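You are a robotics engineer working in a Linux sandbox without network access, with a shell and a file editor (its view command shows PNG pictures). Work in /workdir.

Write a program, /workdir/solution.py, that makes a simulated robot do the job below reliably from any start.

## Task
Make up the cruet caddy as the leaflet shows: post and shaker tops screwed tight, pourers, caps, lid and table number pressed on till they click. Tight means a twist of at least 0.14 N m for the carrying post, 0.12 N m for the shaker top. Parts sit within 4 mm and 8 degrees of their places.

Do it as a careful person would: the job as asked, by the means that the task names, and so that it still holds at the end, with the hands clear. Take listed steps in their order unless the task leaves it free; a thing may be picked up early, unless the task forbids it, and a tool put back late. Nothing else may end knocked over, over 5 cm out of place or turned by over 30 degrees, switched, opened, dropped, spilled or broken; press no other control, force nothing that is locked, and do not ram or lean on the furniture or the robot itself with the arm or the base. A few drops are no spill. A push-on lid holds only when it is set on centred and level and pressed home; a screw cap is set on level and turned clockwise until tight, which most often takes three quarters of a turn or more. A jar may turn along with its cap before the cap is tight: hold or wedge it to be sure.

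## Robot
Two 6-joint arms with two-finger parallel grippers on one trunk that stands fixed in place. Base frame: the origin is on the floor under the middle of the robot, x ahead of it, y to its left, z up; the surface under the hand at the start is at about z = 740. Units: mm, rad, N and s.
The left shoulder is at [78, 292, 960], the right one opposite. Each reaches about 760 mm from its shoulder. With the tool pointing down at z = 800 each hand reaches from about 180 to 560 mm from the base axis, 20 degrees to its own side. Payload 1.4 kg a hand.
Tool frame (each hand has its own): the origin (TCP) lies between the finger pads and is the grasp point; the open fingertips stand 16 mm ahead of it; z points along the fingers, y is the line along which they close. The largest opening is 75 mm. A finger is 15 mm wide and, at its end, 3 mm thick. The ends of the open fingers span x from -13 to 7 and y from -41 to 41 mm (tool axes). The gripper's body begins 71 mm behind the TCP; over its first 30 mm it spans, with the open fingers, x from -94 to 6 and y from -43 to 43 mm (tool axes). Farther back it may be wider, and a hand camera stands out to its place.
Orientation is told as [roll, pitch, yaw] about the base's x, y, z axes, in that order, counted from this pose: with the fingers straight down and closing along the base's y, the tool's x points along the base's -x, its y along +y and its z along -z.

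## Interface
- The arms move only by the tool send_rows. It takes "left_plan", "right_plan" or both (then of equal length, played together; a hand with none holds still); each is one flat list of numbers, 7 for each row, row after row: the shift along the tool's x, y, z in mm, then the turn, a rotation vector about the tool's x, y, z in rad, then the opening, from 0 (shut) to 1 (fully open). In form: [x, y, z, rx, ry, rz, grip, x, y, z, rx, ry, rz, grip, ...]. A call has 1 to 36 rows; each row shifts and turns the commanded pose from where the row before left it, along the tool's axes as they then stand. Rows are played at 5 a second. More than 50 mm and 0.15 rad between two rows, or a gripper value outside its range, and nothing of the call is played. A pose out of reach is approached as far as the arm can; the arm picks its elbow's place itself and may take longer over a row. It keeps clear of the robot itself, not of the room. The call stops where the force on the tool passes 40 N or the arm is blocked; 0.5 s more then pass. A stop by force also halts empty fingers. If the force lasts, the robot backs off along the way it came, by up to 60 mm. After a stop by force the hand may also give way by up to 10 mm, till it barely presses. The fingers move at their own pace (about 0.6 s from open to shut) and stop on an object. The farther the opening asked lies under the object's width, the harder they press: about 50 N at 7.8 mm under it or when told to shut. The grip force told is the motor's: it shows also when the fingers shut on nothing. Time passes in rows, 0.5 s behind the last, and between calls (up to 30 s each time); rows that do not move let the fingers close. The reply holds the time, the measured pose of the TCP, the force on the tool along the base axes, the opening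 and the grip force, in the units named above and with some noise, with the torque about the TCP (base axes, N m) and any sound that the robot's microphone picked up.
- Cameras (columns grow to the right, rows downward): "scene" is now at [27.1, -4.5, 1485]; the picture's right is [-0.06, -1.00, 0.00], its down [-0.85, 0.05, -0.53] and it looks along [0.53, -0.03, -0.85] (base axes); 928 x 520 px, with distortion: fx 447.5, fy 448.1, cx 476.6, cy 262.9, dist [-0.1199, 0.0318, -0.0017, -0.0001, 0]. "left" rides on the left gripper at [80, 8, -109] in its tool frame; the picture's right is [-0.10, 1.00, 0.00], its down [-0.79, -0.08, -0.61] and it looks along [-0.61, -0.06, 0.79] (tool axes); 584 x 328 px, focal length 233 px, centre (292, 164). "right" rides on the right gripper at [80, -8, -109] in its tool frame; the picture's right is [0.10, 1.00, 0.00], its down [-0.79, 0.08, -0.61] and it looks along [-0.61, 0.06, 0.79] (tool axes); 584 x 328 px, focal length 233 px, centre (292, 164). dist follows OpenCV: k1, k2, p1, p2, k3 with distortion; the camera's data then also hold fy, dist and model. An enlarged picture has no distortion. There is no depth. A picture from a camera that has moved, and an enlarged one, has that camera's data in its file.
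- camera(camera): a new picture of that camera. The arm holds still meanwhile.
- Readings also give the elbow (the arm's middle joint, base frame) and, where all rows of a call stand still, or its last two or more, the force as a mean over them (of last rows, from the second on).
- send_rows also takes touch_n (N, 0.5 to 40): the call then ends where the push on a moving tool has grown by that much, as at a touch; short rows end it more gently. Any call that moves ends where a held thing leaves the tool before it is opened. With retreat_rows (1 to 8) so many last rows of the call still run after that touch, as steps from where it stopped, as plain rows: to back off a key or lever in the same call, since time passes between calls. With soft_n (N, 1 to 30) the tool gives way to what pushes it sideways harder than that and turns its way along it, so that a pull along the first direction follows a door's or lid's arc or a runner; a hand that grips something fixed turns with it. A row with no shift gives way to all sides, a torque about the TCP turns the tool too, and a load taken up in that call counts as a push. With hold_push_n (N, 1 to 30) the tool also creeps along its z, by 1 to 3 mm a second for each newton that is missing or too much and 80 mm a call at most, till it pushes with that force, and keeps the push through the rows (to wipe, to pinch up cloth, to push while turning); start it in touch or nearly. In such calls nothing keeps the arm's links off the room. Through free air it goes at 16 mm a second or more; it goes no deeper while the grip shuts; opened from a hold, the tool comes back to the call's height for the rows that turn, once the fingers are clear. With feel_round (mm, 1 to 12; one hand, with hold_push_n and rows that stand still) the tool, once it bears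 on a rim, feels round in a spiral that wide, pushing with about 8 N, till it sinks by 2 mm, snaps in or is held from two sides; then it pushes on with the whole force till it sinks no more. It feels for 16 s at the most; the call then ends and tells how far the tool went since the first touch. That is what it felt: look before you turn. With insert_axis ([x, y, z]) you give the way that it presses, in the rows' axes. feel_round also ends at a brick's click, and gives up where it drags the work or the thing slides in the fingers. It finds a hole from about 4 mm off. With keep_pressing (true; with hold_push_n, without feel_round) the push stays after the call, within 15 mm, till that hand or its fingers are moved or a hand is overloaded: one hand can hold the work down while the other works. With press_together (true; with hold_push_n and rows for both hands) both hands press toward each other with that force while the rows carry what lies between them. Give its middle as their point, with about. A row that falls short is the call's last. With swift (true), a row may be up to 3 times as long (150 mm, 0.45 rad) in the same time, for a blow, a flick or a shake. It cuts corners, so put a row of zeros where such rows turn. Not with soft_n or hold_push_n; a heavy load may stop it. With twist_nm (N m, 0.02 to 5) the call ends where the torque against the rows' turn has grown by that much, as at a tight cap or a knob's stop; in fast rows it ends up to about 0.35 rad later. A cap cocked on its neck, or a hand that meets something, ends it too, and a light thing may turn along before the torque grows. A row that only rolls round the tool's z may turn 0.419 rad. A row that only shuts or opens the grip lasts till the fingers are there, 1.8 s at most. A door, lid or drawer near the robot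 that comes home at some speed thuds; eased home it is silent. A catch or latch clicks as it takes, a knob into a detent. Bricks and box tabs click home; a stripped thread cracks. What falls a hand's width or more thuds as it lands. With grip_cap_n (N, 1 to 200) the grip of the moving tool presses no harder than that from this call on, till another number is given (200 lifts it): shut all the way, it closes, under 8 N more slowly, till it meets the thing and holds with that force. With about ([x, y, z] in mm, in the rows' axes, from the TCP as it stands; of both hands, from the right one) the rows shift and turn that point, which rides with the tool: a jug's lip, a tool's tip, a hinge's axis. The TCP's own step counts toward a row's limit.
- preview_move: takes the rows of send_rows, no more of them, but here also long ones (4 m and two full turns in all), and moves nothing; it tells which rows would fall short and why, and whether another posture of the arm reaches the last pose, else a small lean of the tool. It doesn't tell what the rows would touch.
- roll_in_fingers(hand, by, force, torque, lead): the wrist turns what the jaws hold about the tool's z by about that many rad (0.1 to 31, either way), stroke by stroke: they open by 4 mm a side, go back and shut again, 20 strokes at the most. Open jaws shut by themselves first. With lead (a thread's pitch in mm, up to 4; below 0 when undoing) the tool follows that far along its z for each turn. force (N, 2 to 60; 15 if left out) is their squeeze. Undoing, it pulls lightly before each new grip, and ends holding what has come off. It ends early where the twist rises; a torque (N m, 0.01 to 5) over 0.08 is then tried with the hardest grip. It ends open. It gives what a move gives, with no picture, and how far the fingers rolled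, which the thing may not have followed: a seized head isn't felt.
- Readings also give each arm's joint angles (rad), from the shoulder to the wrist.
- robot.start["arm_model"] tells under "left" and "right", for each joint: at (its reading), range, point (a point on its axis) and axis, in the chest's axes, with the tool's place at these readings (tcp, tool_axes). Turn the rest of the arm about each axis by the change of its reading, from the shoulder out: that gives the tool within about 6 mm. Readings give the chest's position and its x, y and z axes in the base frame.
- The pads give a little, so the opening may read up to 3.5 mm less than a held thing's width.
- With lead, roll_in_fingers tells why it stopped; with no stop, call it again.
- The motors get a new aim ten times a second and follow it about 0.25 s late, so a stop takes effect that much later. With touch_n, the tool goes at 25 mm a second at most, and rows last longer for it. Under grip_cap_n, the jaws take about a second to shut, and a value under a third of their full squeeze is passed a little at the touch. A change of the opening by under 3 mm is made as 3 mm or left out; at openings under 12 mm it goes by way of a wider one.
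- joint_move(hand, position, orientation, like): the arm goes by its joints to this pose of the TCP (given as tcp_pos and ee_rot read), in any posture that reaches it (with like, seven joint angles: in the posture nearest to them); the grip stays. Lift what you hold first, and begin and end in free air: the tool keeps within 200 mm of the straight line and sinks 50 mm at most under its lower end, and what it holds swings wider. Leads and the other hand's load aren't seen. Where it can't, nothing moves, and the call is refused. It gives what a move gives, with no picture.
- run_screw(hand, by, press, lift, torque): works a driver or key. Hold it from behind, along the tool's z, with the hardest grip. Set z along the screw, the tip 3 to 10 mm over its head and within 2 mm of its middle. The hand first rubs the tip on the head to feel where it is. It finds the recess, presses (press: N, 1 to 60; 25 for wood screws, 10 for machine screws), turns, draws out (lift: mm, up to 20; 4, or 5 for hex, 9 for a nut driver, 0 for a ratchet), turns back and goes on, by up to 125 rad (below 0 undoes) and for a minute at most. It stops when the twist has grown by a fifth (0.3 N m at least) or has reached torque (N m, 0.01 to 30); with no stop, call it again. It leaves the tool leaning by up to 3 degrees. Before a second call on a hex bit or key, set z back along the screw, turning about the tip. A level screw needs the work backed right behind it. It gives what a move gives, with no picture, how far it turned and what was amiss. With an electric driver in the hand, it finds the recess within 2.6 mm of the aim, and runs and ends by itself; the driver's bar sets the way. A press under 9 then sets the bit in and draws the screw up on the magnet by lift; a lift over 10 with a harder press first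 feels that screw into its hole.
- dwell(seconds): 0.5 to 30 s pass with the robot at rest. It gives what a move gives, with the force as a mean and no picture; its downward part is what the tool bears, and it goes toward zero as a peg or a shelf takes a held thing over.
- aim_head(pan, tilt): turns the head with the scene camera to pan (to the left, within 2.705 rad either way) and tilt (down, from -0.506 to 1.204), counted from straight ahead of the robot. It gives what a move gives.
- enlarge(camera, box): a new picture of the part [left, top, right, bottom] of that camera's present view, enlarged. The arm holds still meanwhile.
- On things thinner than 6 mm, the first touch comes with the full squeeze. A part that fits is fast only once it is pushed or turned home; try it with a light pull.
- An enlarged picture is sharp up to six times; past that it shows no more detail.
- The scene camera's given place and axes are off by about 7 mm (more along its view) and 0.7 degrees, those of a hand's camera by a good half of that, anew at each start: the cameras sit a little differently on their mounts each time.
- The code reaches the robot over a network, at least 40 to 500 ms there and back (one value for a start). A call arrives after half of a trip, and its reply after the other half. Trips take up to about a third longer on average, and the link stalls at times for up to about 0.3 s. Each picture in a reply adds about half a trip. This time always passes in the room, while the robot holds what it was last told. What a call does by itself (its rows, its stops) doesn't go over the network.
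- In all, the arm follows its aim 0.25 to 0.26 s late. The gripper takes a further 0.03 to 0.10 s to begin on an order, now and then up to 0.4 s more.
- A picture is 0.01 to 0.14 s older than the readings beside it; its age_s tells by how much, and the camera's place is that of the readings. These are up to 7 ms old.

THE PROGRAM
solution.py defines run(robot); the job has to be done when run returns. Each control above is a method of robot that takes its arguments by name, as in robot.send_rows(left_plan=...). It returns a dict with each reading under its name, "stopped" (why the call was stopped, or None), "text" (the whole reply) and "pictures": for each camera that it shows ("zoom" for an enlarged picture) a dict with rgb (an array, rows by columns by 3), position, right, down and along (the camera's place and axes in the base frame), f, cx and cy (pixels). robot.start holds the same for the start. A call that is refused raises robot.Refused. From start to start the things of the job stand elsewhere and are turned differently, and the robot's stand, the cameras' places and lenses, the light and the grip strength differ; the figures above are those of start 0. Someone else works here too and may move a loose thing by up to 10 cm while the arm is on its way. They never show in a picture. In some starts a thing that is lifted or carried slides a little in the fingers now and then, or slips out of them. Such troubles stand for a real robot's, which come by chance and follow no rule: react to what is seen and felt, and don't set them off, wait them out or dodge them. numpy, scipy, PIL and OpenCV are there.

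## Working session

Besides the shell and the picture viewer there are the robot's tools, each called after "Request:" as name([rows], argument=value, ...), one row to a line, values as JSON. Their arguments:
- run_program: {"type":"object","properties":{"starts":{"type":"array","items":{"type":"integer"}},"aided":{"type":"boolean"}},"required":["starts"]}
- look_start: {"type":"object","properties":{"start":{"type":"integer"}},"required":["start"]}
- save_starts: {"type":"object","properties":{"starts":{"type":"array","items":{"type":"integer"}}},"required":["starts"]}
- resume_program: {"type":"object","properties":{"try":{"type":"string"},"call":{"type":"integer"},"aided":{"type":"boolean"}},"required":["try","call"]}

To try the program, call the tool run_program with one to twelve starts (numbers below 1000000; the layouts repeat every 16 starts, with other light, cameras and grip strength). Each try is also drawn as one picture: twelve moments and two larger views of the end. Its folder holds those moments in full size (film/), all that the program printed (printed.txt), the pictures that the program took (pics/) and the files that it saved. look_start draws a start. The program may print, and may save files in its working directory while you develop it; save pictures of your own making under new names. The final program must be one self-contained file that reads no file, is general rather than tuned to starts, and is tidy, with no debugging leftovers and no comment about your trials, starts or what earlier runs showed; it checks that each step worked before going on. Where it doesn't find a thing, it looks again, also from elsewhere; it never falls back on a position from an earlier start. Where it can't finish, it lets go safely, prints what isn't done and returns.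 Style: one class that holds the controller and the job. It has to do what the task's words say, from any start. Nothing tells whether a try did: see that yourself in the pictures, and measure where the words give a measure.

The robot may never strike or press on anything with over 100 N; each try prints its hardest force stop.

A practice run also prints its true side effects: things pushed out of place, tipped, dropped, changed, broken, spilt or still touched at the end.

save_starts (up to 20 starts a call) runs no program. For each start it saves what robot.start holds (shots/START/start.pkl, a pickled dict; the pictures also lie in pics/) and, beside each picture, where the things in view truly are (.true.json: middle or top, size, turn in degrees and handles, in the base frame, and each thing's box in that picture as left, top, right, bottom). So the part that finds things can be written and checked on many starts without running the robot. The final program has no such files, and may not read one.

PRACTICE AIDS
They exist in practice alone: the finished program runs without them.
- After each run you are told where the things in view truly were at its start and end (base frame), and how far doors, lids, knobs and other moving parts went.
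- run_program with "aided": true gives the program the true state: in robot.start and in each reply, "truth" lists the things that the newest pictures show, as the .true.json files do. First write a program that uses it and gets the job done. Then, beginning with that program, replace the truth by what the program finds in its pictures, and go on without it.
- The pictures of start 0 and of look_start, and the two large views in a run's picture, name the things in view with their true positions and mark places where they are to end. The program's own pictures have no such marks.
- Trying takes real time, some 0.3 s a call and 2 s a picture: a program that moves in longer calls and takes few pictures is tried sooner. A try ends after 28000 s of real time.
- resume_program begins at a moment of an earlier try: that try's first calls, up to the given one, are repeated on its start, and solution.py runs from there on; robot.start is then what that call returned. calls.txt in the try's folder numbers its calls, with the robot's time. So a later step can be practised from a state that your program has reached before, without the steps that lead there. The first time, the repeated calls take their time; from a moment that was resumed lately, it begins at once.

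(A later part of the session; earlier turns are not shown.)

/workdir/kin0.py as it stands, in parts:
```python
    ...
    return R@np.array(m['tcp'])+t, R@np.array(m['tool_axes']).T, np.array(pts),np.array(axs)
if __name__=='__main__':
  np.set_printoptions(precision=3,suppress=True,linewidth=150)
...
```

View /workdir/tmp/a.png

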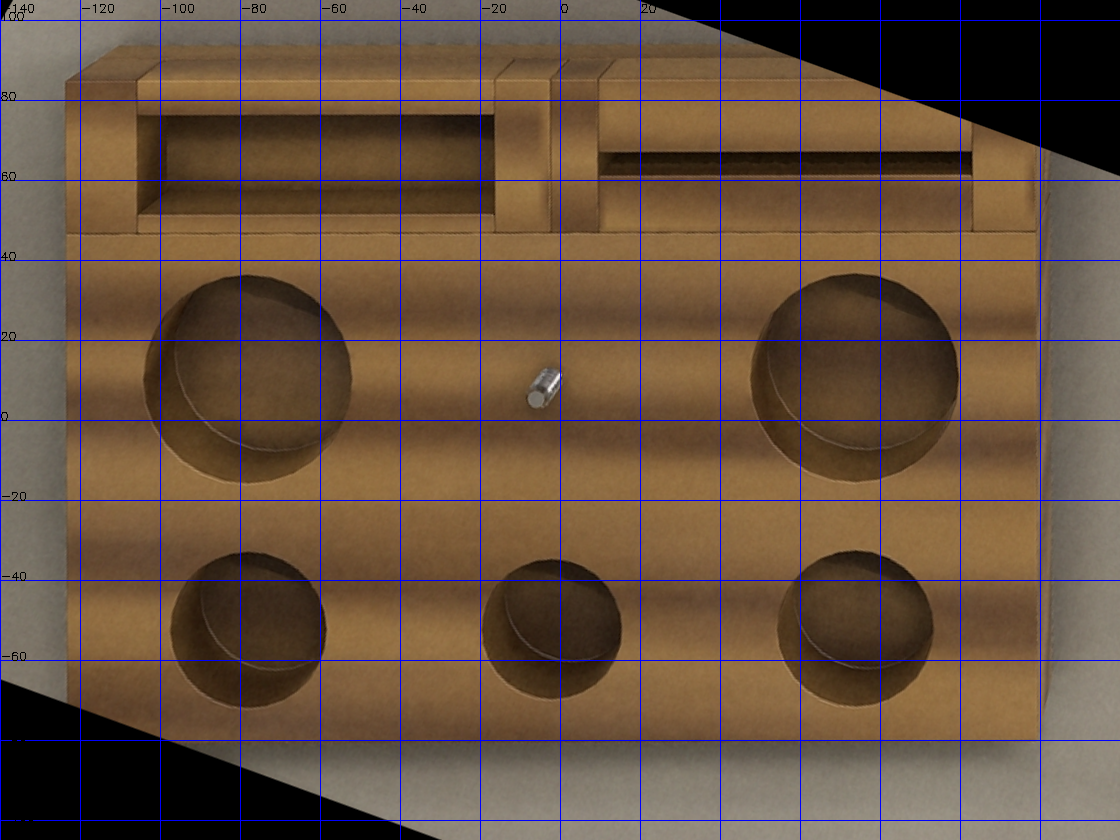

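```bash
mkdir -p /workdir/src; cd /workdir; cat > src/a_head.py <<'E'
"""Makes up the cruet caddy in the order of its leaflet, with two soft arms and three cameras."""
from types import SimpleNamespace as Record

import cv2
import numpy as np
from scipy.ndimage import gaussian_filter1d, maximum_filter
from scipy.spatial import ConvexHull
from scipy.spatial.transform import Rotation

# ---------------------------------------------------------------------------------------------
# Poses: 4 x 4 matrices, in mm and rad. Most functions also take stacks of them.
# ---------------------------------------------------------------------------------------------
TABLE = 740.0
X, Y, Z = np.eye(3)
DEG = np.pi / 180
DOWN = np.diag([-1.0, 1.0, -1.0, 1.0])


def unit(v):
    return v / np.maximum(np.linalg.norm(v, axis=-1, keepdims=True), 1e-9)


def shift(v):
    v = np.asarray(v, float)
    pose = np.broadcast_to(np.eye(4), v.shape[:-1] + (4, 4)).copy()
    pose[..., :3, 3] = v
    return pose


def turn(axis, angle=1.0):
    v = np.asarray(axis, float) * np.asarray(angle, float)[..., None]
    pose = shift(np.zeros(v.shape))
    pose[..., :3, :3] = Rotation.from_rotvec(v.reshape(-1, 3)).as_matrix().reshape(v.shape + (3,))
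    return pose


def inverse(pose):
    back = pose.copy()
    back[..., :3, :3] = np.swapaxes(pose[..., :3, :3], -1, -2)
    back[..., :3, 3] = -np.einsum("...ji,...j->...i", pose[..., :3, :3], pose[..., :3, 3])
    return back


def carry(pose, points):
    """Points of a pose's own frame, told in the outer frame."""
    points = np.asarray(points, float)
    moved = points @ np.swapaxes(pose[..., :3, :3], -1, -2)
    return moved + (pose[..., None, :3, 3] if points.ndim > 1 else pose[..., :3, 3])


def nudged(pose, step):
    """The pose shifted by step[:3] and turned about its own origin by step[3:], in outer axes."""
    moved = turn(step[..., 3:]) @ pose
    moved[..., :3, 3] = pose[..., :3, 3] + step[..., :3]
    return moved


def step_between(start, end):
    """The step for which nudged(start, step) is end."""
    spin = end[..., :3, :3] @ np.swapaxes(start[..., :3, :3], -1, -2)
    spin = Rotation.from_matrix(spin.reshape(-1, 3, 3)).as_rotvec().reshape(spin.shape[:-1])
    return np.concatenate([end[..., :3, 3] - start[..., :3, 3], spin], -1)


def angle_between(a, b):
    return np.arccos(np.clip(np.sum(unit(a) * unit(b), -1), -1, 1))


def heading(v):
    return np.arctan2(v[..., 1], v[..., 0])


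def wrapped(angle, period=2 * np.pi):
    return (angle + period / 2) % period - period / 2


def spread(shifts, turns, axes=np.eye(4)):
    """Covariance of a step, from its deviations in mm and degrees along the given axes."""
    sigma = np.concatenate([np.broadcast_to(shifts, 3), np.broadcast_to(turns, 3) * DEG])
    frame = np.kron(np.eye(2), axes[:3, :3])
    return frame @ np.diag(sigma ** 2) @ frame.T


E
cat > src/c_vision.py <<'E'
# ---------------------------------------------------------------------------------------------
# Seeing: the outline of a known shape is laid over a picture and moved till it meets the edges.
# ---------------------------------------------------------------------------------------------
def project(view, points):
    """Pixels and depths of points in a view, whose pose has the axes right, down and along."""
    local = carry(inverse(view.pose), points)
    depth = np.maximum(local[..., 2], 1.0)
    return local[..., :2] / depth[..., None] * view.f + view.centre, depth


def in_frame(view, pixels, border=3):
    return np.all((pixels >= border) & (pixels < view.size - 1 - border), -1)


def on_level(view, pixels, height):
    """Where the rays through these pixels meet a level plane."""
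    flat = (np.asarray(pixels, float) - view.centre) / view.f
    rays = np.concatenate([flat, np.ones(flat.shape[:-1] + (1,))], -1) @ view.pose[:3, :3].T
    length = (height - view.pose[2, 3]) / np.minimum(rays[..., 2:], -1e-3)
    return view.pose[:3, 3] + rays * length


def outline(shape, eye, pitch):
    """Points on a shape's creases and limbs as seen from eye, and their directions."""
    points, tangents = [], []
    for x, y, z, radius in shape.rings:
        angle = np.linspace(0, 2 * np.pi, max(8, int(2 * np.pi * radius / pitch)), endpoint=False)
        radial = np.stack([np.cos(angle), np.sin(angle), 0 * angle], -1)
        points.append([x, y, z] + radius * radial)
        tangents.append(np.cross(Z, radial))
    lines = list(shape.lines)
    for r0, z0, r1, z1 in shape.cones[shape.cones[:, 3] > shape.cones[:, 1]]:
        cosine = (r0 + (r1 - r0) / (z1 - z0) * (eye[2] - z0)) / max(np.hypot(*eye[:2]), 1e-6)
        if abs(cosine) < 1:
            for angle in heading(eye) + np.arccos(cosine) * np.array([-1, 1]):
                radial = np.array([np.cos(angle), np.sin(angle), 0])
                lines.append((r0 * radial + z0 * Z, r1 * radial + z1 * Z))
    for start, end in lines:
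        count = max(1, int(np.linalg.norm(end - start) / pitch))
        points.append(start + np.outer((np.arange(count) + 0.5) / count, end - start))
        tangents.append(np.tile(unit(end - start), (count, 1)))
    return np.concatenate(points), np.concatenate(tangents)


def hidden_by(thing, points, eye, grow=0.0):
    """Which points the thing, made larger by grow, hides from the eye."""
    to_local = inverse(thing.pose)
    start = carry(to_local, points)
    way = unit(carry(to_local, eye) - start)
    hidden = np.zeros(len(points), bool)
    along = np.sum((thing.shape.middle - start) * way, -1)
    miss = np.linalg.norm(start + way * np.maximum(along, 0)[:, None] - thing.shape.middle, axis=-1)
    near = miss < thing.shape.radius + grow
    if not near.any():
        return hidden
    start, way, hit = start[near], way[near], np.zeros(near.sum(), bool)
    with np.errstate(divide="ignore", invalid="ignore"):
        for planes in thing.shape.hulls:
            rate = way @ planes[:, :3].T
            depth = -(start @ planes[:, :3].T + planes[:, 3] + 0.3 - grow) / rate
            enter = np.where(rate < 0, depth, 0).max(-1)
            leave = np.where(rate >= 0, depth, 1e9).min(-1)
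            hit |= leave > np.maximum(enter, 0)
        if len(thing.shape.cones):
            r0, z0, r1, z1 = thing.shape.cones.T
            (x, y, z), (dx, dy, dz) = start.T[..., None], way.T[..., None]
            slope = (r1 - r0) / np.where(z1 == z0, 1, z1 - z0)
            radius = r0 + slope * (z - z0) + np.sign(z1 - z0) * (grow - 0.2)
            a = dx ** 2 + dy ** 2 - (slope * dz) ** 2
            b = x * dx + y * dy - radius * slope * dz
            root = np.sqrt(b ** 2 - a * (x ** 2 + y ** 2 - radius ** 2))
            for t in ((-b - root) / a, (-b + root) / a):
                hit |= ((t > 0.7) & ((z + t * dz - z0) * (z + t * dz - z1) < 0)).any(-1)
            t = (z0 - z) / dz
            radius = np.hypot(x + t * dx, y + t * dy)
            hit |= ((z1 == z0) & (t > 0.7) & ((radius - r0) * (radius - r1) < 0)).any(-1)
    hidden[near] = hit
    return hidden


def in_sight(view, points, blockers):
    pixels, depth = project(view, points)
    seen = in_frame(view, pixels) & (depth > 20)
    for thing in blockers:
        if seen.any():
            seen[seen] = ~hidden_by(thing, points[seen], view.pose[:3, 3], 1.5)
    return seen


def contour(view, thing, blockers=(), spacing=4.0):
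    """The visible outline of a thing: points in its own frame, their pixels and pixel normals."""
    eye = view.pose[:3, 3]
    distance = np.linalg.norm(carry(thing.pose, thing.shape.middle) - eye)
    pitch = max(spacing * distance / view.f, thing.shape.radius / 40)
    local, tangents = outline(thing.shape, carry(inverse(thing.pose), eye), pitch)
    points = carry(thing.pose, local)
    seen = in_sight(view, points, [other for other in blockers if other.name != thing.name])
    seen[seen] = ~hidden_by(thing, points[seen], eye)
    pixels = project(view, points[seen])[0]
    along = unit(project(view, carry(thing.pose, (local + 0.1 * tangents)[seen]))[0] - pixels)
    return local[seen], pixels, along[:, ::-1] * [1, -1]


def edges_across(view, pixels, normals, reach):
    """Offsets and strengths (0 to 1) of the clearest edges along each normal."""
    offsets = np.arange(-reach - 3, reach + 3.1, 0.5)
    profile = 0
    for side in (-2.4, -1.2, 0, 1.2, 2.4):
        line = pixels + side * normals[:, ::-1] * [1, -1]
        grid = (line[:, None] + offsets[:, None] * normals[:, None] - 0.5).astype(np.float32)
        profile = profile + cv2.remap(view.rgb, grid, None, cv2.INTER_LINEAR, borderMode=cv2.BORDER_REPLICATE) / 5
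    slope = np.linalg.norm(2 * gaussian_filter1d(profile, 1.6, axis=1, order=1), axis=-1)[:, 5:-5]
    left, middle, right = slope[:, :-2], slope[:, 1:-1], slope[:, 2:]
    peaks = np.where((middle > left) & (middle >= right), middle, 0)
    place = offsets[6:-6] + 0.25 * (right - left) / np.maximum(2 * middle - left - right, 1e-6)
    best = np.argsort(-peaks, axis=1)[:, :5]
    strength = np.take_along_axis(peaks, best, 1) ** 2
    return np.take_along_axis(place, best, 1), strength / (strength + view.faint ** 2)


def fit(view, things, blockers=(), camera=None, reach=6.0):
    """Moves things, and the view if camera gives its spread, till the outlines meet the edges.

    Each thing moves within its own spread. Copies come back, with new poses and spreads, the
    length of their outline that was in sight (seen) and the share of it that was found (support).
    """
    view, things = changed(view), [changed(thing, seen=0, support=0.0) for thing in things]
    bodies = [view] + things
    priors = [spread(1e-3, 1e-4) if camera is None else camera] + [thing.spread for thing in things]
    first = [body.pose for body in bodies]
    prior = np.zeros((6 * len(bodies), 6 * len(bodies)))
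    for i, matrix in enumerate(priors):
        prior[6 * i:6 * i + 6, 6 * i:6 * i + 6] = np.linalg.inv(matrix + spread(1e-3, 1e-4))
    information = prior
    for span in (reach, max(reach / 2, 3), 3):
        found = []
        for i, thing in enumerate(things, 1):
            local, pixels, normals = contour(view, thing, [*things, *blockers])
            thing.seen, thing.support = len(local), 0.0
            if len(local) > 3:
                offsets, strengths = edges_across(view, pixels, normals, np.ceil(span))
                found.append((i, local, normals, offsets + np.sum(pixels * normals, -1)[:, None], strengths))
        for width in np.geomspace(span * 0.7, max(span * 0.25, 0.9), 4):
            now = np.concatenate([step_between(a, body.pose) for a, body in zip(first, bodies)])
            information, pull = prior.copy(), -prior @ now
            for i, local, normals, targets, strengths in found:
                points = carry(bodies[i].pose, local)
                pixels, depth = project(view, points)
                misses = targets - np.sum(pixels * normals, -1)[:, None]
                votes = strengths * np.exp(-0.5 * (misses / width) ** 2)
                total = votes.sum(-1)
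                miss = np.sum(votes * misses, -1) / (total + 1e-9)
                weight = total / (total + 0.3) / (4 * (0.5 * width) ** 2 + (0.6 * view.f / depth) ** 2)
                sideways = np.sum(normals * (pixels - view.centre), -1, keepdims=True) / view.f
                across = np.hstack([normals, -sideways]) @ view.pose[:3, :3].T * (view.f / depth)[:, None]
                slopes = np.hstack([-across, -np.cross(points - view.pose[:3, 3], across),
                                    across, np.cross(points - bodies[i].pose[:3, 3], across)])
                index = np.r_[0:6, 6 * i:6 * i + 6]
                information[np.ix_(index, index)] += slopes.T @ (slopes * weight[:, None])
                pull[index] += slopes.T @ (weight * miss)
                slack = np.hypot(1.0, 0.2 * view.f / depth)[:, None]
                bodies[i].support = float((strengths * np.exp(-0.5 * (misses / slack) ** 2)).max(-1).mean())
            for body, step in zip(bodies, np.linalg.solve(information, pull).reshape(-1, 6)):
                body.pose = nudged(body.pose, step)
    covariance = np.linalg.inv(information)
    for i, body in enumerate(bodies):
        body.spread = covariance[6 * i:6 * i + 6, 6 * i:6 * i + 6]
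    return view, things


def changed(record, **fields):
    return Record(**{**vars(record), **fields})


def edge_maps(view):
    """How clear an edge is near each pixel, for eight directions of its normal."""
    smooth = cv2.GaussianBlur(view.rgb, (0, 0), 0.9)
    gx, gy = cv2.Sobel(smooth, -1, 1, 0) / 8, cv2.Sobel(smooth, -1, 0, 1) / 8
    xx, xy, yy = (cv2.GaussianBlur(part.sum(-1), (0, 0), 0.8) for part in (gx * gx, gx * gy, gy * gy))
    energy = xx + yy + view.faint ** 2
    maps = []
    for angle in np.arange(8) * np.pi / 4:
        aligned = np.maximum(((xx - yy) * np.cos(angle) + 2 * xy * np.sin(angle)) / energy, 0)
        maps.append(cv2.GaussianBlur((aligned ** 2).astype(np.float32), (0, 0), 0.8))
    return maps


def mean_over(maps, layers, pixels, reach):
    """Mean of the maps' values at the pixels, for each shift of them up to reach."""
    total = np.zeros((2 * reach + 1, 2 * reach + 1), np.float32)
    height, width = maps[0].shape
    for layer, (u, v) in zip(layers, pixels.astype(int)):
        top, left = max(v - reach, 0), max(u - reach, 0)
        part = maps[layer][top:min(v + reach + 1, height), left:min(u + reach + 1, width)]
        row, column = top - v + reach, left - u + reach
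        total[row:row + part.shape[0], column:column + part.shape[1]] += part
    return total / max(len(pixels), 1)


def best_shifts(score, count):
    reach = len(score) // 2
    rows, columns = np.nonzero(score == maximum_filter(score, 7))
    order = np.argsort(-score[rows, columns])[:count]
    return [(float(score[rows[i], columns[i]]), np.array([columns[i], rows[i]]) - reach) for i in order]


def edge_layers(normals):
    return np.round(heading(normals) / (np.pi / 8)).astype(int) % 8


E
cat > src/b_shapes.py <<'E'
def box_corners(low, high):
    return np.array([(x, y, z) for x in (low[0], high[0]) for y in (low[1], high[1]) for z in (low[2], high[2])], float)


def box_lines(low, high):
    corners = box_corners(low, high)
    return [(corners[i], corners[i | bit]) for i in range(8) for bit in (1, 2, 4) if not i & bit]


def frame_lines(x, y, z, length, width):
    return [line for line in box_lines((x - length / 2, y - width / 2, z), (x + length / 2, y + width / 2, z + 1))
            if line[0][2] == line[1][2] == z]


def make_shape(profile=(), creases=(), boxes=(), hulls=(), rings=(), lines=(), **extra):
    """A shape: a profile (radius, height) turned about z, boxes, convex hulls, and what shows as edges."""
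    profile = np.array(profile, float).reshape(-1, 2)
    solids = [box_corners(*box) for box in boxes] + [np.array(hull, float) for hull in hulls]
    rim = np.concatenate(solids + [np.c_[profile[:, :1] * way, profile[:, 1]] for way in ([1, 0], [-1, 0], [0, 1], [0, -1])])
    middle = (rim.min(0) + rim.max(0)) / 2
    return Record(profile=profile, cones=np.hstack([profile[:-1], profile[1:]]), boxes=np.array(boxes, float),
                  hulls=[np.unique(ConvexHull(solid).equations.round(6), axis=0) for solid in solids],
                  rings=[(0, 0, z, radius) for radius, z in creases] + list(rings),
                  lines=[np.array(line, float) for line in lines], middle=middle,
                  radius=np.linalg.norm(rim - middle, axis=1).max(), height=rim[:, 2].max(), **extra)


E
cat > dev.py <<'E'
import pickle,sys,time,glob
src=''.join(open(f).read() for f in sorted(glob.glob('/workdir/src/[a-e]_*.py')))
exec(compile(src,'src','exec'))
np.set_printoptions(precision=2,suppress=True,linewidth=170)
import lib
def mkview(p):
    T=np.eye(4); T[:3,:3]=Rotation.from_matrix(np.array([p['right'],p['down'],p['along']]).T).as_matrix(); T[:3,3]=p['position']
    return Record(rgb=p['rgb'].astype(np.float32),pose=T,f=p['f'],centre=np.array([p['cx'],p['cy']]),size=np.array(p['rgb'].shape[1::-1]),faint=4.0)
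def tcp(st,h):
    p,R=lib.pose(st,h); T=np.eye(4); T[:3,:3]=R; T[:3,3]=p; return T
def draw(view,things,blockers=(),s=1,crop=None,gamma=1):
    im=cv2.resize((255*(view.rgb/255)**gamma).astype(np.uint8)[...,::-1],None,fx=s,fy=s,interpolation=cv2.INTER_CUBIC).copy(); P=[]
    for t in things:
        _,px,n=contour(view,t,[*things,*blockers],spacing=5); P.append(px)
        for u in px: cv2.circle(im,tuple(int(round(x*16)) for x in u*s-0.5),14,(255,0,255),-1,cv2.LINE_AA,4)
    if crop:
        c=project(view,carry(things[0].pose,things[0].shape.middle))[0]*s
        im=cv2.getRectSubPix(im,crop,(float(c[0]),float(c[1])))
    return im
def grid(ims,cols,f='tmp/a.png'):
    ims=list(ims); ims+=[ims[0]*0]*(-len(ims)%cols)
    cv2.imwrite(f,np.vstack([np.hstack(ims[i:i+cols]) for i in range(0,len(ims),cols)]))
E
cat > cal1.py <<'E'
from dev import *
def block(P):
    H=P['H']
    return make_shape(profile=[(2.5,H),(2.5,H+12),(0,H+12)],boxes=[((-120,-82,0),(120,82,H))],
      rings=[(s*P['cx'],P['cy'],H,P['cr']) for s in(-1,1)]+[(s*P['sx'],P['sy'],H,P['sr']) for s in(-1,1)]+[(0,P['sy'],H,P['pr'])],
      lines=box_lines((-120,-82,0),(120,82,H))+frame_lines(P['nx'],P['ny'],H,P['nl'],P['nw'])+frame_lines(P['mx'],P['my'],H,P['ml'],P['mw']))
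P=dict(H=30,cx=75,cy=8,cr=25.65,sx=75,sy=-54,sr=19.15,pr=17.15,nx=-58.4,ny=61,nl=88,nw=24.6,mx=57.6,my=61,ml=92,mw=6)
B=block(P); B.cones=B.cones[:0]
def fingers(w):
    H=[]
    for s in (-1,1):
        f=lambda pts:[(x,s*(w/2+y),z) for x,y,z in pts]
        H.append(f([(6.5,0,16),(-6,0,16),(6.5,2.5,16),(-6,2.5,16),(6.5,0,-12),(-33,0,-12),(6.5,6,-12),(-33,6,-12)]))
        H.append(f([(6.5,0,-12),(-33,0,-12),(6.5,6,-12),(-33,6,-12),(6.5,3,-70),(-94,3,-70),(6.5,27,-70),(-94,27,-70),(6.5,27,-52),(-85,27,-52),(-85,3,-52)]))
    return make_shape(hulls=H,boxes=[((-94,-60,-100),(7,60,-62))])
if __name__=='__main__':
  for run in ('8','12'):
    L=pickle.load(open(f'runs/009_start{run}/log.pkl','rb')); b=L[0]['truth'][0]
    blk=Record(name='block',shape=B,pose=shift([*b['centre'][:2],740])@turn(Z,b['yaw']*DEG),spread=spread(1e-3,1e-4))
    out=[];ims=[]
    for p in L:
        if p['tag']!='cal': continue
        h=p['cam']; v=mkview(p); T=tcp(p['state'],h); hand=Record(name='hand',shape=fingers(75),pose=T)
        t0=time.time(); _,px,n=contour(v,blk,[hand])
        if len(px)<30: continue
        maps=edge_maps(v); sc=mean_over(maps,edge_layers(n),px,40); best=None
        for s,d in best_shifts(sc,4):
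            v2=changed(v,pose=v.pose@turn([d[1]/v.f,-d[0]/v.f,0])); hand2=changed(hand,pose=v2.pose@inverse(v.pose)@T)
            for k in range(2):
                v2,(b2,)=fit(v2,[blk],[hand2],camera=spread(10,4)); hand2=changed(hand,pose=v2.pose@inverse(v.pose)@T)
            if best is None or b2.support>best[0]: best=(b2.support,v2,hand2,b2)
        s,v2,hand2,b2=best; e=step_between(T,hand2.pose)
        print(h,round(s,2),b2.seen,e[:3],e[3:]/DEG,np.sqrt(np.diag(v2.spread))*[1,1,1,57,57,57],np.array(p['state'][h+'_joint angles'])[[0,1,3,4,5,6]])
        out.append(dict(h=h,support=s,read=T,cam0=v.pose,cam=v2.pose,cov=v2.spread,state=p['state'])); ims.append(draw(v2,[b2],[hand2]))
    pickle.dump(out,open(f'tmp/cal{run}.pkl','wb'))
  grid(ims[::4][:9],3)
E
python3 cal1.py | awk 'NR%2==0' | cut -c1-150
```

```text
left 0.43 295 [1.03 1.07 8.54] [-3.02 -1.87 -2.36] [1.49 2.68 1.64 0.35 0.3  0.21] [0.45 0.17 1.71 0.82 1.51 1.48]
left 0.54 297 [ 3.78 -9.89 13.72] [-0.73 -0.32  1.93] [1.71 2.69 1.54 0.35 0.31 0.18] [0.54 0.71 0.74 1.52 1.62 0.4 ]
left 0.45 318 [ -3.82 -12.34  -0.85] [-0.66 -3.49 -0.25] [0.97 1.98 1.32 0.27 0.21 0.21] [0.63 0.41 1.41 1.   1.78 1.34]
left 0.94 243 [-4.23  7.14 15.12] [-2.39 -1.94  3.17] [2.67 1.25 1.99 0.23 0.37 0.15] [ 0.04  0.03  1.68  1.02  1.21 -1.73]
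left 0.54 252 [ -4.23 -22.37  -5.15] [-0.68 -1.69  0.96] [1.57 3.18 2.38 0.3  0.26 0.29] [1.   0.1  1.62 1.09 2.02 1.78]
left 0.94 294 [-3.75  2.04 11.12] [-3.74 -1.65  3.69] [1.84 1.27 1.32 0.22 0.32 0.1 ] [ 0.52  0.39  1.38  1.05  1.63 -1.02]
left 0.47 344 [-10.75 -14.2    0.48] [-0.2  -2.34  2.3 ] [1.33 1.45 1.09 0.26 0.26 0.13] [0.51 0.96 0.54 1.52 1.66 1.45]
left 0.91 289 [-2.88  3.26 16.31] [-3.35 -1.28  3.27] [2.02 1.21 1.72 0.21 0.33 0.12] [ 0.36  0.01  1.8   0.85  1.49 -1.29]
left 0.57 324 [ 0.46 -3.1  13.92] [-0.99 -0.32  2.85] [1.52 1.82 1.29 0.28 0.29 0.14] [0.41 0.81 0.73 1.43 1.5  0.22]
left 0.63 246 [-10.65  -2.64  19.14] [-2.24 -1.53  1.8 ] [1.59 3.25 2.73 0.28 0.27 0.27] [ 0.21 -0.69  2.31  0.84  1.24  0.9 ]
left 0.51 293 [  2.88 -23.6   15.24] [ 0.61 -0.2   1.53] [1.14 2.84 1.49 0.32 0.23 0.24] [0.63 0.17 1.63 0.96 1.72 1.01]
right 0.92 333 [ -7.83 -10.53  -5.35] [-2.94  1.24  0.6 ] [0.79 1.19 0.73 0.19 0.18 0.11] [0.61 1.07 0.34 1.36 1.52 0.69]
right 0.56 247 [ 10.26 -15.95  14.71] [ 4.76 -3.54 -2.29] [2.12 1.6  2.84 0.23 0.26 0.22] [ 0.14 -0.08  1.83  0.99  1.08 -0.49]
right 0.93 255 [  0.13 -10.44   0.17] [-3.68  0.36  0.86] [1.08 2.82 1.74 0.25 0.2  0.26] [1.05 0.1  1.68 0.92 1.95 0.92]
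right 0.91 285 [-3.38 -5.76  1.55] [-2.78  1.41  0.31] [1.46 2.2  1.95 0.26 0.23 0.19] [0.46 0.04 1.73 0.87 1.29 0.69]
right 0.91 290 [-2.61 -5.35  3.91] [-3.21  1.1   0.8 ] [1.35 2.39 1.64 0.3  0.24 0.19] [0.78 0.64 0.84 1.38 1.7  0.31]
right 0.91 273 [-2.82 -7.64  1.45] [-3.3   0.71  0.76] [1.18 2.5  1.69 0.27 0.21 0.22] [0.84 0.27 1.41 1.04 1.76 0.6 ]
right 0.88 284 [ 2.87 -7.69  1.17] [-3.8   1.38  0.55] [1.7  1.69 1.3  0.26 0.32 0.13] [0.73 0.85 0.66 1.33 1.69 1.88]
right 0.89 303 [-3.48 -8.5   3.39] [-2.88  1.45  0.42] [1.37 1.65 1.86 0.23 0.23 0.16] [ 0.65  0.27  1.43  1.01  1.58 -0.06]
right 0.94 317 [-0.64 -7.29  3.67] [-2.92  1.45  0.69] [1.15 1.98 1.26 0.28 0.22 0.15] [0.67 0.79 0.7  1.37 1.58 0.45]
right 0.95 276 [-2.63 -8.36  2.02] [-2.8   2.25  1.07] [2.72 1.52 1.48 0.28 0.43 0.12] [ 0.61  0.66  0.89  1.26  1.54 -1.37]
right 0.91 294 [ -4.16 -11.14  -2.05] [-3.08  1.28  0.76] [1.42 1.43 2.01 0.22 0.23 0.16] [ 0.82 -0.04  1.93  0.7   1.82 -0.6 ]
left 0.91 340 [-2.06 -6.26 -2.71] [ 0.68 -1.25 -0.31] [1.23 1.72 1.41 0.25 0.26 0.12] [0.85 0.11 1.79 0.81 1.51 1.48]
left 0.9 316 [ 2.73 -3.66 -3.84] [ 0.58 -1.15 -0.32] [1.73 1.66 1.47 0.24 0.31 0.12] [0.94 0.6  0.92 1.45 1.63 0.41]
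left 0.95 345 [-2.53 -5.53 -4.57] [ 0.48 -1.44 -0.43] [0.77 1.62 1.11 0.22 0.2  0.14] [1.04 0.36 1.49 0.99 1.79 1.35]
left 0.93 285 [ 2.05 -5.46  1.74] [ 0.92 -2.35 -0.14] [2.07 1.21 2.   0.25 0.29 0.13] [ 0.43 -0.03  1.75  1.02  1.2  -1.74]
left 0.94 268 [-4.49 -9.05 -3.08] [ 0.2  -1.13 -0.2 ] [1.05 2.75 2.12 0.25 0.25 0.23] [1.43 0.06 1.66 1.11 2.04 1.81]
left 0.95 300 [ 3.25 -5.22 -1.34] [ 0.48 -1.99 -0.24] [2.12 1.26 1.08 0.24 0.35 0.11] [ 0.92  0.31  1.48  1.03  1.64 -1.02]
left 0.91 378 [-2.13 -5.06 -5.43] [ 0.38 -1.19 -0.69] [0.91 1.57 0.65 0.26 0.19 0.1 ] [0.91 0.82 0.8  1.41 1.66 1.45]
left 0.95 285 [ 2.38 -5.67  0.9 ] [ 0.56 -2.2  -0.16] [2.11 1.15 1.47 0.24 0.32 0.12] [ 0.76 -0.05  1.86  0.86  1.49 -1.3 ]
left 0.93 308 [ 1.15 -3.4  -5.12] [ 0.84 -1.65 -0.51] [1.68 1.14 1.08 0.2  0.33 0.1 ] [0.81 0.69 0.95 1.33 1.5  0.22]
left 0.91 368 [-0.3  -4.4  -5.48] [ 0.55 -1.18 -0.59] [1.22 1.75 0.76 0.28 0.23 0.1 ] [0.86 0.87 0.64 1.52 1.57 1.22]
left 0.92 258 [-3.02 -5.02  0.74] [ 0.81 -1.83  0.08] [1.48 1.64 2.67 0.22 0.29 0.16] [ 0.58 -0.76  2.34  0.89  1.22  0.85]
right 0.93 334 [-1.14 -6.25 -7.4 ] [-1.73  3.97 -1.42] [1.35 1.1  1.67 0.23 0.23 0.11] [ 0.29 -0.35  2.09  1.02  1.37 -1.11]
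right 0.95 263 [  4.28 -12.84  -7.53] [-2.46  1.64 -1.15] [1.71 2.39 2.01 0.28 0.21 0.24] [ 0.9  -0.79  2.24  1.2   1.82  0.03]
right 0.93 324 [  5.09 -12.08 -11.81] [-2.63  2.85 -1.26] [1.3  1.35 1.72 0.25 0.23 0.12] [ 0.78 -0.81  2.51  0.82  1.8  -1.31]
right 0.94 319 [  3.27 -10.02  -7.13] [-2.58  2.97 -1.19] [1.26 2.09 1.15 0.28 0.25 0.16] [ 0.56 -0.1   1.92  1.03  1.55  0.9 ]
right 0.95 266 [ 13.23 -16.61  -7.24] [-3.6  -0.75 -1.01] [0.93 2.72 1.72 0.23 0.21 0.25] [ 1.46 -0.48  2.13  1.3   2.11  1.46]
right 0.93 313 [ -1.15 -11.41  -7.52] [-2.73  2.95 -1.29] [1.8  1.26 0.77 0.26 0.35 0.08] [ 0.56  0.18  1.79  1.    1.53 -1.5 ]
right 0.95 284 [  5.61  -5.01 -10.01] [-0.38  3.62 -1.33] [1.05 2.3  1.37 0.24 0.2  0.23] [ 0.14 -0.99  2.62  0.87  1.16  0.98]
right 0.93 346 [ 1.28 -9.87 -3.57] [-3.02  2.81 -1.23] [1.18 1.5  1.02 0.27 0.23 0.1 ] [ 0.63  0.22  1.7   1.07  1.64 -0.37]
right 0.93 316 [  1.79  -9.62 -10.79] [-2.01  3.37 -1.26] [1.34 1.25 1.81 0.23 0.22 0.14] [ 0.55 -0.77  2.38  0.95  1.61 -1.1 ]
right 0.96 293 [ 12.86 -16.37  -3.88] [-3.27 -0.49 -0.91] [1.24 2.07 1.49 0.26 0.2  0.2 ] [ 1.42 -0.34  2.31  1.05  2.29 -0.1 ]
right 0.95 263 [  3.34 -10.73  -5.59] [-2.83  1.95 -1.25] [2.34 1.6  0.91 0.28 0.42 0.11] [0.56 0.48 1.26 1.41 1.57 1.53]
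```

View /workdir/tmp/a.png

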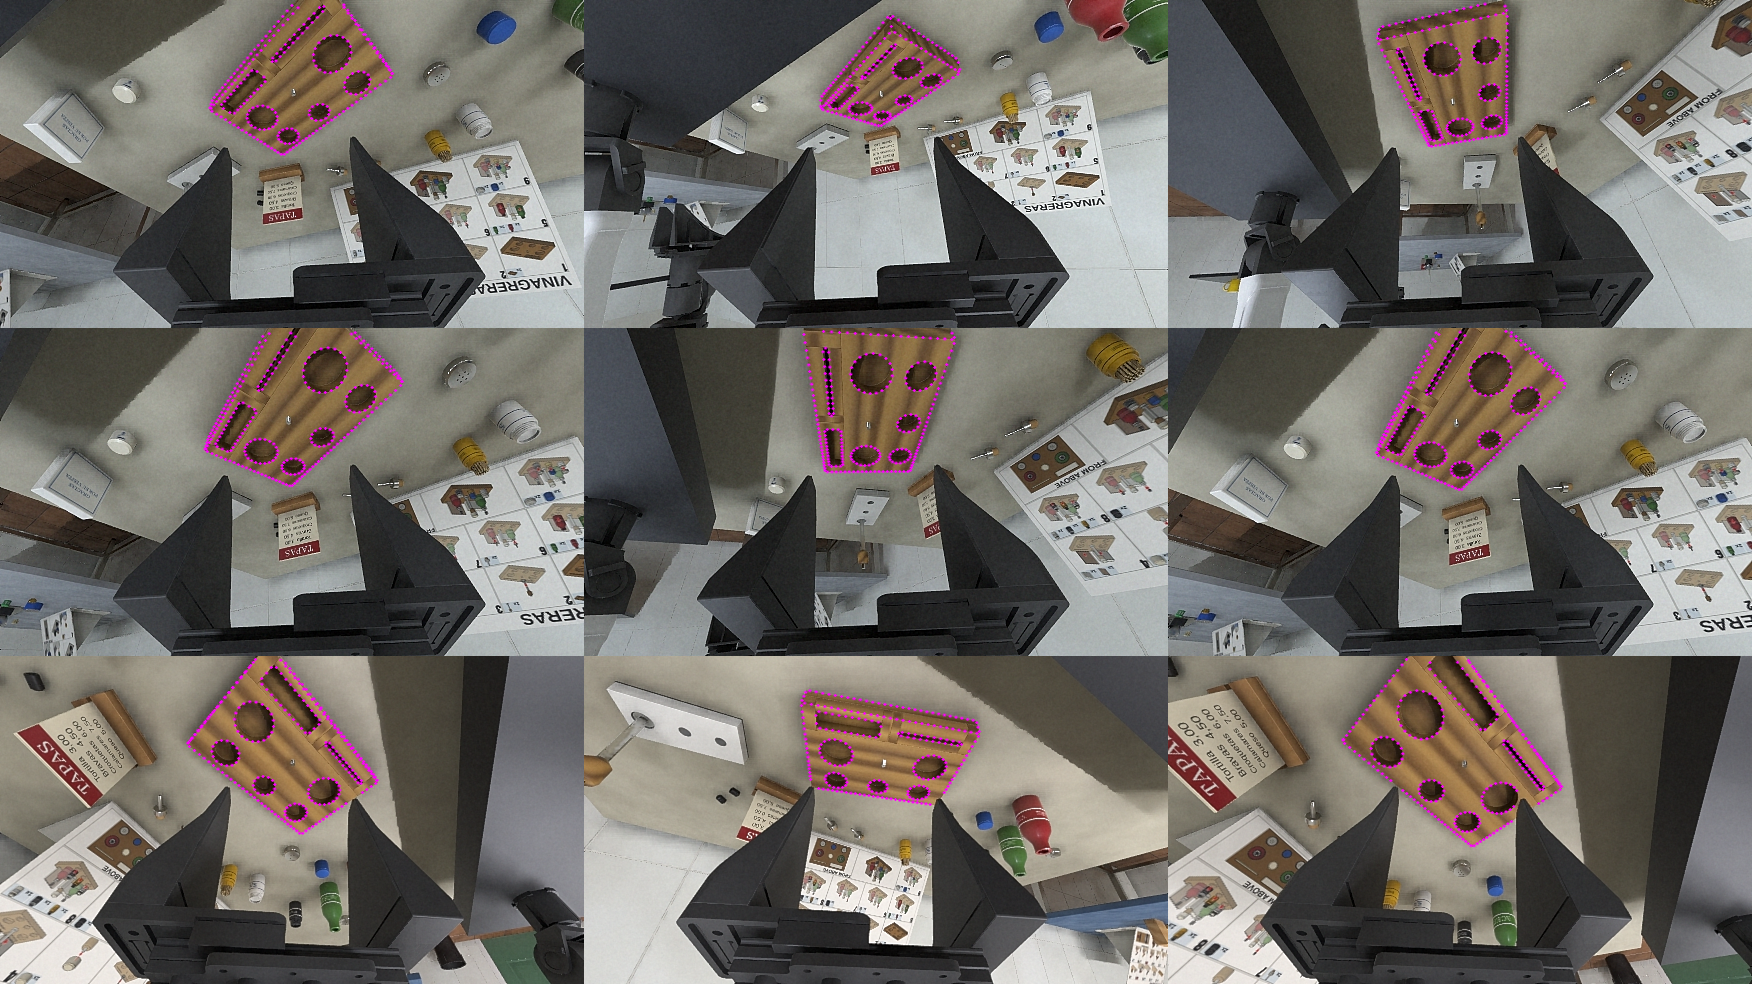

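```bash
cd /workdir; python3 - <<'E'
s=open('cal1.py').read()
s=s.replace("""maps=edge_maps(v); sc=mean_over(maps,edge_layers(n),px,40); best=None
        for s,d in best_shifts(sc,4):
            v2=changed(v,pose=v.pose@turn([d[1]/v.f,-d[0]/v.f,0]))""","""maps=edge_maps(v); best=None; C=[]
        for roll in np.arange(-6,7,2)*DEG:
            v1=changed(v,pose=v.pose@turn(Z,roll)); _,px,n=contour(v1,blk,[changed(hand,pose=v1.pose@inverse(v.pose)@T)])
            C+=[(s,d,v1) for s,d in best_shifts(mean_over(maps,edge_layers(n),px,40),2)]
        for s,d,v1 in sorted(C,key=lambda c:-c[0])[:4]:
            v2=changed(v,pose=v1.pose@turn([d[1]/v.f,-d[0]/v.f,0]))""")
s=s.replace("for k in range(2):","for k in range(3):")
open('cal1.py','w').write(s)
E
python3 cal1.py | awk '{print $2}' | sort | head -12 | tr '\n' ' '
cat > cal2.py <<'E'
from dev import *
def axes(h,q):
    s=lib.SIDE[h]; p,R,P=lib.fk(h,q); R1=lib.Rz(-s*q[0]); y=R1@Y
    R4=R1@lib.Ry(q[1]+q[3]+q[4]-np.pi)
    A=[-s*Z,y,y,y,s*R4@X,-s*R[:,2]]; Q=[np.array([60,300*s,960.]),P[0],P[1],P[2],P[3],P[3]]
    return np.array(A),np.array(Q),p,R,P
def design(h,q,at,which):
    A,Q,p,R,P=axes(h,q); J=np.vstack([np.cross(A,at-Q).T,A.T])
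    M=[(0.8,(P[0]+P[1])/2,1),(1.4,(P[1]+P[2])/2,2),(0.45,P[3],3),(0.4,P[3],4),(0.9,p-R[:,2]*100-R[:,0]*44,5)]
    tau=np.array([sum(m*A[j]@np.cross(c-Q[j],-Z*9.81e-3) for m,c,l in M if l>=j) for j in range(6)])
    tw=lambda F,o:np.block([[F,np.cross(F.T,at-o).T],[0*F,F]])
    cols={'off':(J,[3*DEG]*6),'sag':((J*tau)[:,1:5],[.5*DEG,.5*DEG,2*DEG,2*DEG]),'mount':(tw(R,at),[4]*3+[.5*DEG]*3),'base':(tw(np.eye(3),Q[0]),[3]*3+[.6*DEG]*3),
      'play':((J*np.tanh(tau/0.1))[:,1:5],[1*DEG]*4),'scale':(J*(np.array(q)[[0,1,3,4,5,6]]-[0.5,0.3,1.5,1.1,1.57,0]),[0.03]*6)}
    return np.hstack([cols[k][0] for k in which]),np.concatenate([cols[k][1] for k in which])
if __name__=='__main__':
 for run in ('8','12'):
  D=pickle.load(open(f'tmp/cal{run}.pkl','rb'))
  for h in lib.SIDE:
    d=[x for x in D if x['h']==h and x['support']>0.8]
    for which in (['off','mount'],['off','mount','base'],['off','mount','sag'],['off','mount','base','sag'],['off','mount','base','sag','play'],['off','mount','base','sag','scale']):
        Hs=[];es=[];Ws=[]
        for x in d:
            H,sg=design(h,x['state'][h+'_joint angles'],x['cam'][:3,3],which); Hs.append(H); es.append(step_between(x['cam0'],x['cam'])); Ws.append(np.linalg.inv(x['cov']/16+spread(.3,.1)))
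        I=np.diag(1/sg**2)+sum(H.T@W@H for H,W in zip(Hs,Ws)); th=np.linalg.solve(I,sum(H.T@W@e for H,W,e in zip(Hs,Ws,es)))
        res=np.array([e-H@th for H,e in zip(Hs,es)]); chi=np.mean([r@W@r for r,W in zip(res,Ws)])/6
        print(run,h,len(d),'+'.join(which),'rms',res.std(0)*[1,1,1,57,57,57],'chi %.2f'%chi)
        if which[-1]=='sag' and len(which)==4: print('    off',th[:6]/DEG,'mount',th[6:9],th[9:12]/DEG,'base',th[12:15],th[15:18]/DEG,'sag',th[18:]/DEG)
E
python3 cal2.py
```

```text
0.82 0.82 0.82 0.83 0.85 0.85 0.85 0.85 0.85 0.86 0.87 0.87 8 left 22 off+mount rms [2.91 4.42 3.74 0.3  0.42 0.2 ] chi 33.58
8 left 22 off+mount+base rms [1.38 1.14 1.09 0.14 0.2  0.15] chi 3.10
8 left 22 off+mount+sag rms [2.51 4.59 2.11 0.56 0.33 0.25] chi 19.68
8 left 22 off+mount+base+sag rms [1.4  1.13 0.99 0.13 0.19 0.15] chi 2.96
    off [-0.91  0.61 -0.45 -2.36 -1.26  2.27] mount [ 5.88  5.41 -7.34] [ 0.53 -0.2  -1.  ] base [-16.81  -1.75  -3.13] [-0.01 -0.93  0.04] sag [ 0.03 -0.09  0.06  0.86]
8 left 22 off+mount+base+sag+play rms [1.39 1.13 0.99 0.13 0.19 0.15] chi 2.93
8 left 22 off+mount+base+sag+scale rms [1.36 1.15 0.97 0.13 0.22 0.12] chi 2.79
8 right 22 off+mount rms [3.4  2.86 5.46 0.35 1.24 0.17] chi 65.34
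8 right 22 off+mount+base rms [3.29 1.57 4.27 0.39 1.14 0.3 ] chi 52.25
8 right 22 off+mount+sag rms [3.49 2.33 5.03 0.46 1.16 0.17] chi 56.53
8 right 22 off+mount+base+sag rms [2.93 1.75 3.38 0.39 1.02 0.38] chi 39.52
    off [  0.52  -3.86 -31.56   8.53  -1.79   3.88] mount [  2.36  -4.74 -15.15] [ 0.2  -0.64 -3.33] base [ 17.32  -9.14 -20.71] [-4.79  1.02  0.02] sag [ 0.24  3.74 -1.18 -4.8 ]
8 right 22 off+mount+base+sag+play rms [2.93 1.75 3.37 0.39 1.02 0.38] chi 39.48
8 right 22 off+mount+base+sag+scale rms [2.34 1.61 3.15 0.46 0.81 0.3 ] chi 27.11
12 left 22 off+mount rms [2.33 1.64 1.48 0.19 0.36 0.11] chi 7.51
12 left 22 off+mount+base rms [1.06 0.96 1.15 0.12 0.21 0.1 ] chi 2.44
12 left 22 off+mount+sag rms [2.26 1.69 1.48 0.22 0.33 0.11] chi 7.35
12 left 22 off+mount+base+sag rms [0.97 0.85 1.22 0.1  0.2  0.1 ] chi 2.15
    off [-0.37  0.05 -1.37 -1.33  0.72 -1.12] mount [ 1.14  1.5  -1.36] [-0.28  0.23 -0.05] base [-6.81 -5.74 -0.74] [ 0.35 -0.35  0.01] sag [ 0.04  0.22 -0.05 -0.21]
12 left 22 off+mount+base+sag+play rms [0.97 0.85 1.22 0.1  0.2  0.1 ] chi 2.15
12 left 22 off+mount+base+sag+scale rms [0.95 0.8  1.2  0.1  0.19 0.1 ] chi 2.03
12 right 22 off+mount rms [1.89 4.21 3.92 0.46 0.34 0.22] chi 28.81
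12 right 22 off+mount+base rms [1.01 0.98 1.22 0.22 0.23 0.12] chi 2.98
12 right 22 off+mount+sag rms [1.56 4.49 3.41 0.55 0.24 0.22] chi 21.72
12 right 22 off+mount+base+sag rms [0.92 0.91 1.14 0.22 0.21 0.12] chi 2.48
    off [ 0.55  0.31 -0.3   3.55  0.44  2.32] mount [-0.97 -0.64 -0.06] [-0.23 -0.03 -0.41] base [17.71 -3.72 -3.34] [-0.27 -1.17  0.02] sag [0.07 0.1  0.26 1.32]
12 right 22 off+mount+base+sag+play rms [0.93 0.89 1.16 0.18 0.18 0.12] chi 2.14
12 right 22 off+mount+base+sag+scale rms [0.9  0.89 1.14 0.22 0.21 0.11] chi 2.39
```

```bash
cd /workdir; python3 - <<'E'
from dev import *
D=pickle.load(open('tmp/cal8.pkl','rb'))
for x in D:
    if x['h']=='right':
        e=step_between(x['cam0'],x['cam']); s=x['state']
        print(round(x['support'],2),s['clock'],e[:3],e[3:]/DEG,np.array(s['right_joint angles'])[[0,1,3,4,5,6]],s['right_force'],s['right_tcp_pos'],s['stopped'] and 'STOP')
E
```

```text
0.85 101.4 [ 1.79 -0.87 14.4 ] [-3.26  2.24  0.46] [ 0.61  0.8   0.66  1.4   1.51 -0.2 ] [-4.9, -4.3, -3.0] [444.7, -27.4, 989.2] None
0.93 104.4 [-5.84 -7.74 -1.71] [-2.93  1.25  0.6 ] [0.61 1.07 0.34 1.36 1.52 0.69] [-13.1, -9.0, -8.3] [479.2, 40.6, 952.0] None
0.93 105.7 [-6.27 -9.26  1.01] [-3.02  1.5   0.61] [0.61 1.08 0.38 1.33 1.52 0.68] [-39.9, -29.1, -21.0] [479.6, 40.1, 933.1] STOP
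0.9 109.1 [12.18 -3.02 29.4 ] [-0.49 -3.91  0.47] [ 0.14 -0.08  1.83  0.99  1.08 -0.49] [3.5, -0.8, 2.9] [352.5, -196.4, 1013.3] None
0.9 111.3 [-0.12 -6.01  8.52] [-2.3   1.91  0.59] [ 0.5   0.42  1.34  0.98  1.38 -0.44] [-4.7, -2.9, -2.3] [435.4, -77.1, 975.1] None
0.93 114.3 [ 0.83 -9.11  2.49] [-3.67  0.36  0.87] [1.05 0.1  1.68 0.92 1.95 0.92] [-0.2, -0.2, -2.1] [273.6, 10.3, 998.6] None
0.88 116.9 [-0.03 -3.07 11.21] [-3.01  1.59  0.56] [ 0.63  0.41  1.16  1.21  1.55 -0.05] [-4.3, -3.4, -2.6] [393.5, -54.2, 1021.1] None
0.91 119.9 [-1.33 -2.73  6.04] [-2.78  1.41  0.31] [0.46 0.04 1.73 0.87 1.29 0.69] [2.8, 1.6, 0.7] [350.6, -74.4, 1019.7] None
0.92 123.2 [-1.33 -7.08  7.8 ] [-2.33  1.8   0.47] [ 0.5   0.06  1.68  0.92  1.41 -0.29] [3.5, 1.5, 1.7] [368.5, -115.7, 1008.6] None
0.91 125.4 [-0.33 -2.08  8.57] [-3.21  1.1   0.8 ] [0.78 0.64 0.84 1.38 1.7  0.31] [-4.5, -4.9, -3.2] [382.4, 4.3, 1013.6] None
0.93 127.7 [-1.46 -8.08  7.06] [-2.21  2.03  0.38] [ 0.42 -0.11  1.93  0.78  1.34 -0.36] [4.1, 1.1, 1.8] [353.2, -143.9, 994.3] None
0.91 130.3 [-1.5  -5.38  5.04] [-3.3   0.72  0.76] [0.84 0.27 1.41 1.04 1.76 0.6 ] [-3.4, -4.5, -2.2] [335.7, -2.6, 1009.6] None
0.87 132.5 [-4.44 -2.37  9.74] [-3.43  1.16  0.36] [0.72 0.13 1.61 0.94 1.65 0.15] [3.3, 2.2, 1.0] [344.9, -58.6, 1007.5] None
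0.88 136.9 [ 4.88 -1.75 -1.2 ] [-3.8   1.41  0.55] [0.73 0.85 0.66 1.33 1.69 1.88] [-6.2, -6.6, -2.7] [449.8, 79.3, 977.4] None
0.92 140.9 [-0.42 -6.82  3.87] [-3.53  0.53  0.59] [0.96 0.17 1.59 0.97 1.9  0.64] [1.7, 3.2, 1.4] [299.2, -5.1, 999.0] None
0.89 143.1 [-1.12 -5.63  9.58] [-2.88  1.45  0.42] [ 0.65  0.27  1.43  1.01  1.58 -0.06] [-2.9, -3.8, -2.2] [381.5, -60.4, 1005.9] None
0.85 145.3 [ 3.34 -5.72 11.05] [-2.37  2.57  0.77] [ 0.44  0.55  1.12  1.15  1.31 -0.66] [-4.8, -2.0, -2.5] [462.2, -92.5, 983.2] None
0.94 148.3 [ 2.05 -4.06  8.2 ] [-2.92  1.46  0.69] [0.67 0.79 0.7  1.37 1.58 0.45] [-5.4, -5.3, -2.8] [422.5, 8.9, 985.4] None
0.88 150.7 [-4.15 -5.9   7.11] [-3.43  0.87  0.13] [ 0.85 -0.19  1.92  0.87  1.75  0.29] [2.5, 1.1, 1.0] [277.1, -80.2, 1011.6] None
0.95 154.8 [ 3.12 -3.11  5.87] [-2.8   2.27  1.07] [ 0.61  0.66  0.89  1.26  1.54 -1.37] [-6.1, -3.6, -2.9] [489.0, -47.7, 1002.7] None
0.91 159.0 [ 0.36 -4.69  6.45] [-3.26  0.97  0.67] [0.82 0.5  1.1  1.21 1.75 0.49] [3.2, 3.7, 1.9] [364.1, 10.2, 1003.9] None
0.91 162.2 [-1.25 -8.1   4.63] [-3.08  1.28  0.76] [ 0.82 -0.04  1.93  0.7   1.82 -0.6 ] [2.4, 2.4, 1.9] [346.5, -86.8, 993.2] None
```

```bash
cd /workdir
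cat > rect2.py <<'E'
from dev import *
L=pickle.load(open('runs/009_start8/log.pkl','rb')); TT=L[0]['truth']
def rect(p,t,w,lo,hi,s,lying=False):
    v=mkview(p); c=np.array(t['centre']); c[2]=740
    a=unit(np.cross(Z,(v.pose[:3,3]-c))); b=Z
    if lying:
        b=turn(Z,t['yaw']*DEG)[:3,0]; c=np.array(t['centre']); a=unit(np.cross(b,v.pose[:3,3]-c))
    xx,zz=np.meshgrid(np.arange(-w,w,1/s),np.arange(hi,lo,-1/s))
    uv=(project(v,c+xx[...,None]*a+zz[...,None]*b)[0]-.5).astype(np.float32)
    im=(255*np.clip(cv2.remap(v.rgb,uv,None,cv2.INTER_CUBIC)/255,0,1)**(0.5 if 'cap' in t['name'] or 'pepper' in t['name'] else 1)).astype(np.uint8)[...,::-1].copy(); o=im.copy()
    for x in range(-40,41,10): cv2.line(o,(int((x+w)*s),0),(int((x+w)*s),2000),(255,0,0),1)
    for z in range(-40,200,10): cv2.line(o,(0,int((hi-z)*s)),(2000,int((hi-z)*s)),(255,0,0),1); cv2.putText(o,str(z),(0,int((hi-z)*s)),0,.45,(0,0,255))
    print(t['name'],'elev',np.degrees(np.arcsin(unit(v.pose[:3,3]-c)[2])).round(), 'axis-view',np.degrees(angle_between(b,v.pose[:3,3]-c)).round())
    return cv2.addWeighted(im,.5,o,.5,0)
Zs=[p for p in L[8:23]]
D=dict(zip(range(15),zip(Zs,TT[1:])))
def row(l): 
    h=max(i.shape[0] for i in l); return np.hstack([np.pad(i,((h-i.shape[0],0),(0,0),(0,0))) for i in l])
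r1=row([rect(*D[0],35,-40,145,4.5),rect(*D[7],30,-10,175,4.5),rect(*D[2],32,-32,95,6.5),rect(*D[3],32,-38,100,6),rect(*D[4],30,-32,95,6.5)])
r2=row([rect(*D[8],25,-32,55,6.5),rect(*D[13],25,-40,50,6.5),rect(*D[14],25,-30,45,7.5),rect(*D[11],22,-40,40,7.5,1),rect(*D[10],18,-32,32,9,1)])
W=max(r1.shape[1],r2.shape[1]); cv2.imwrite('tmp/a.png',np.vstack([np.pad(r,((0,0),(0,W-r.shape[1]),(0,0))) for r in (r1,r2)]))
E
python3 rect2.py
```

```text
ceramic oil cruet elev 48.0 axis-view 42.0
carrying post elev 47.0 axis-view 43.0
salt shaker elev 50.0 axis-view 40.0
pepper shaker elev 62.0 axis-view 28.0
toothpick pot elev 46.0 axis-view 44.0
table number elev 64.0 axis-view 26.0
shaker top elev 66.0 axis-view 24.0
shaker top elev 49.0 axis-view 41.0
steel pourer elev 61.0 axis-view 79.0
pourer cap elev 48.0 axis-view 48.0
```

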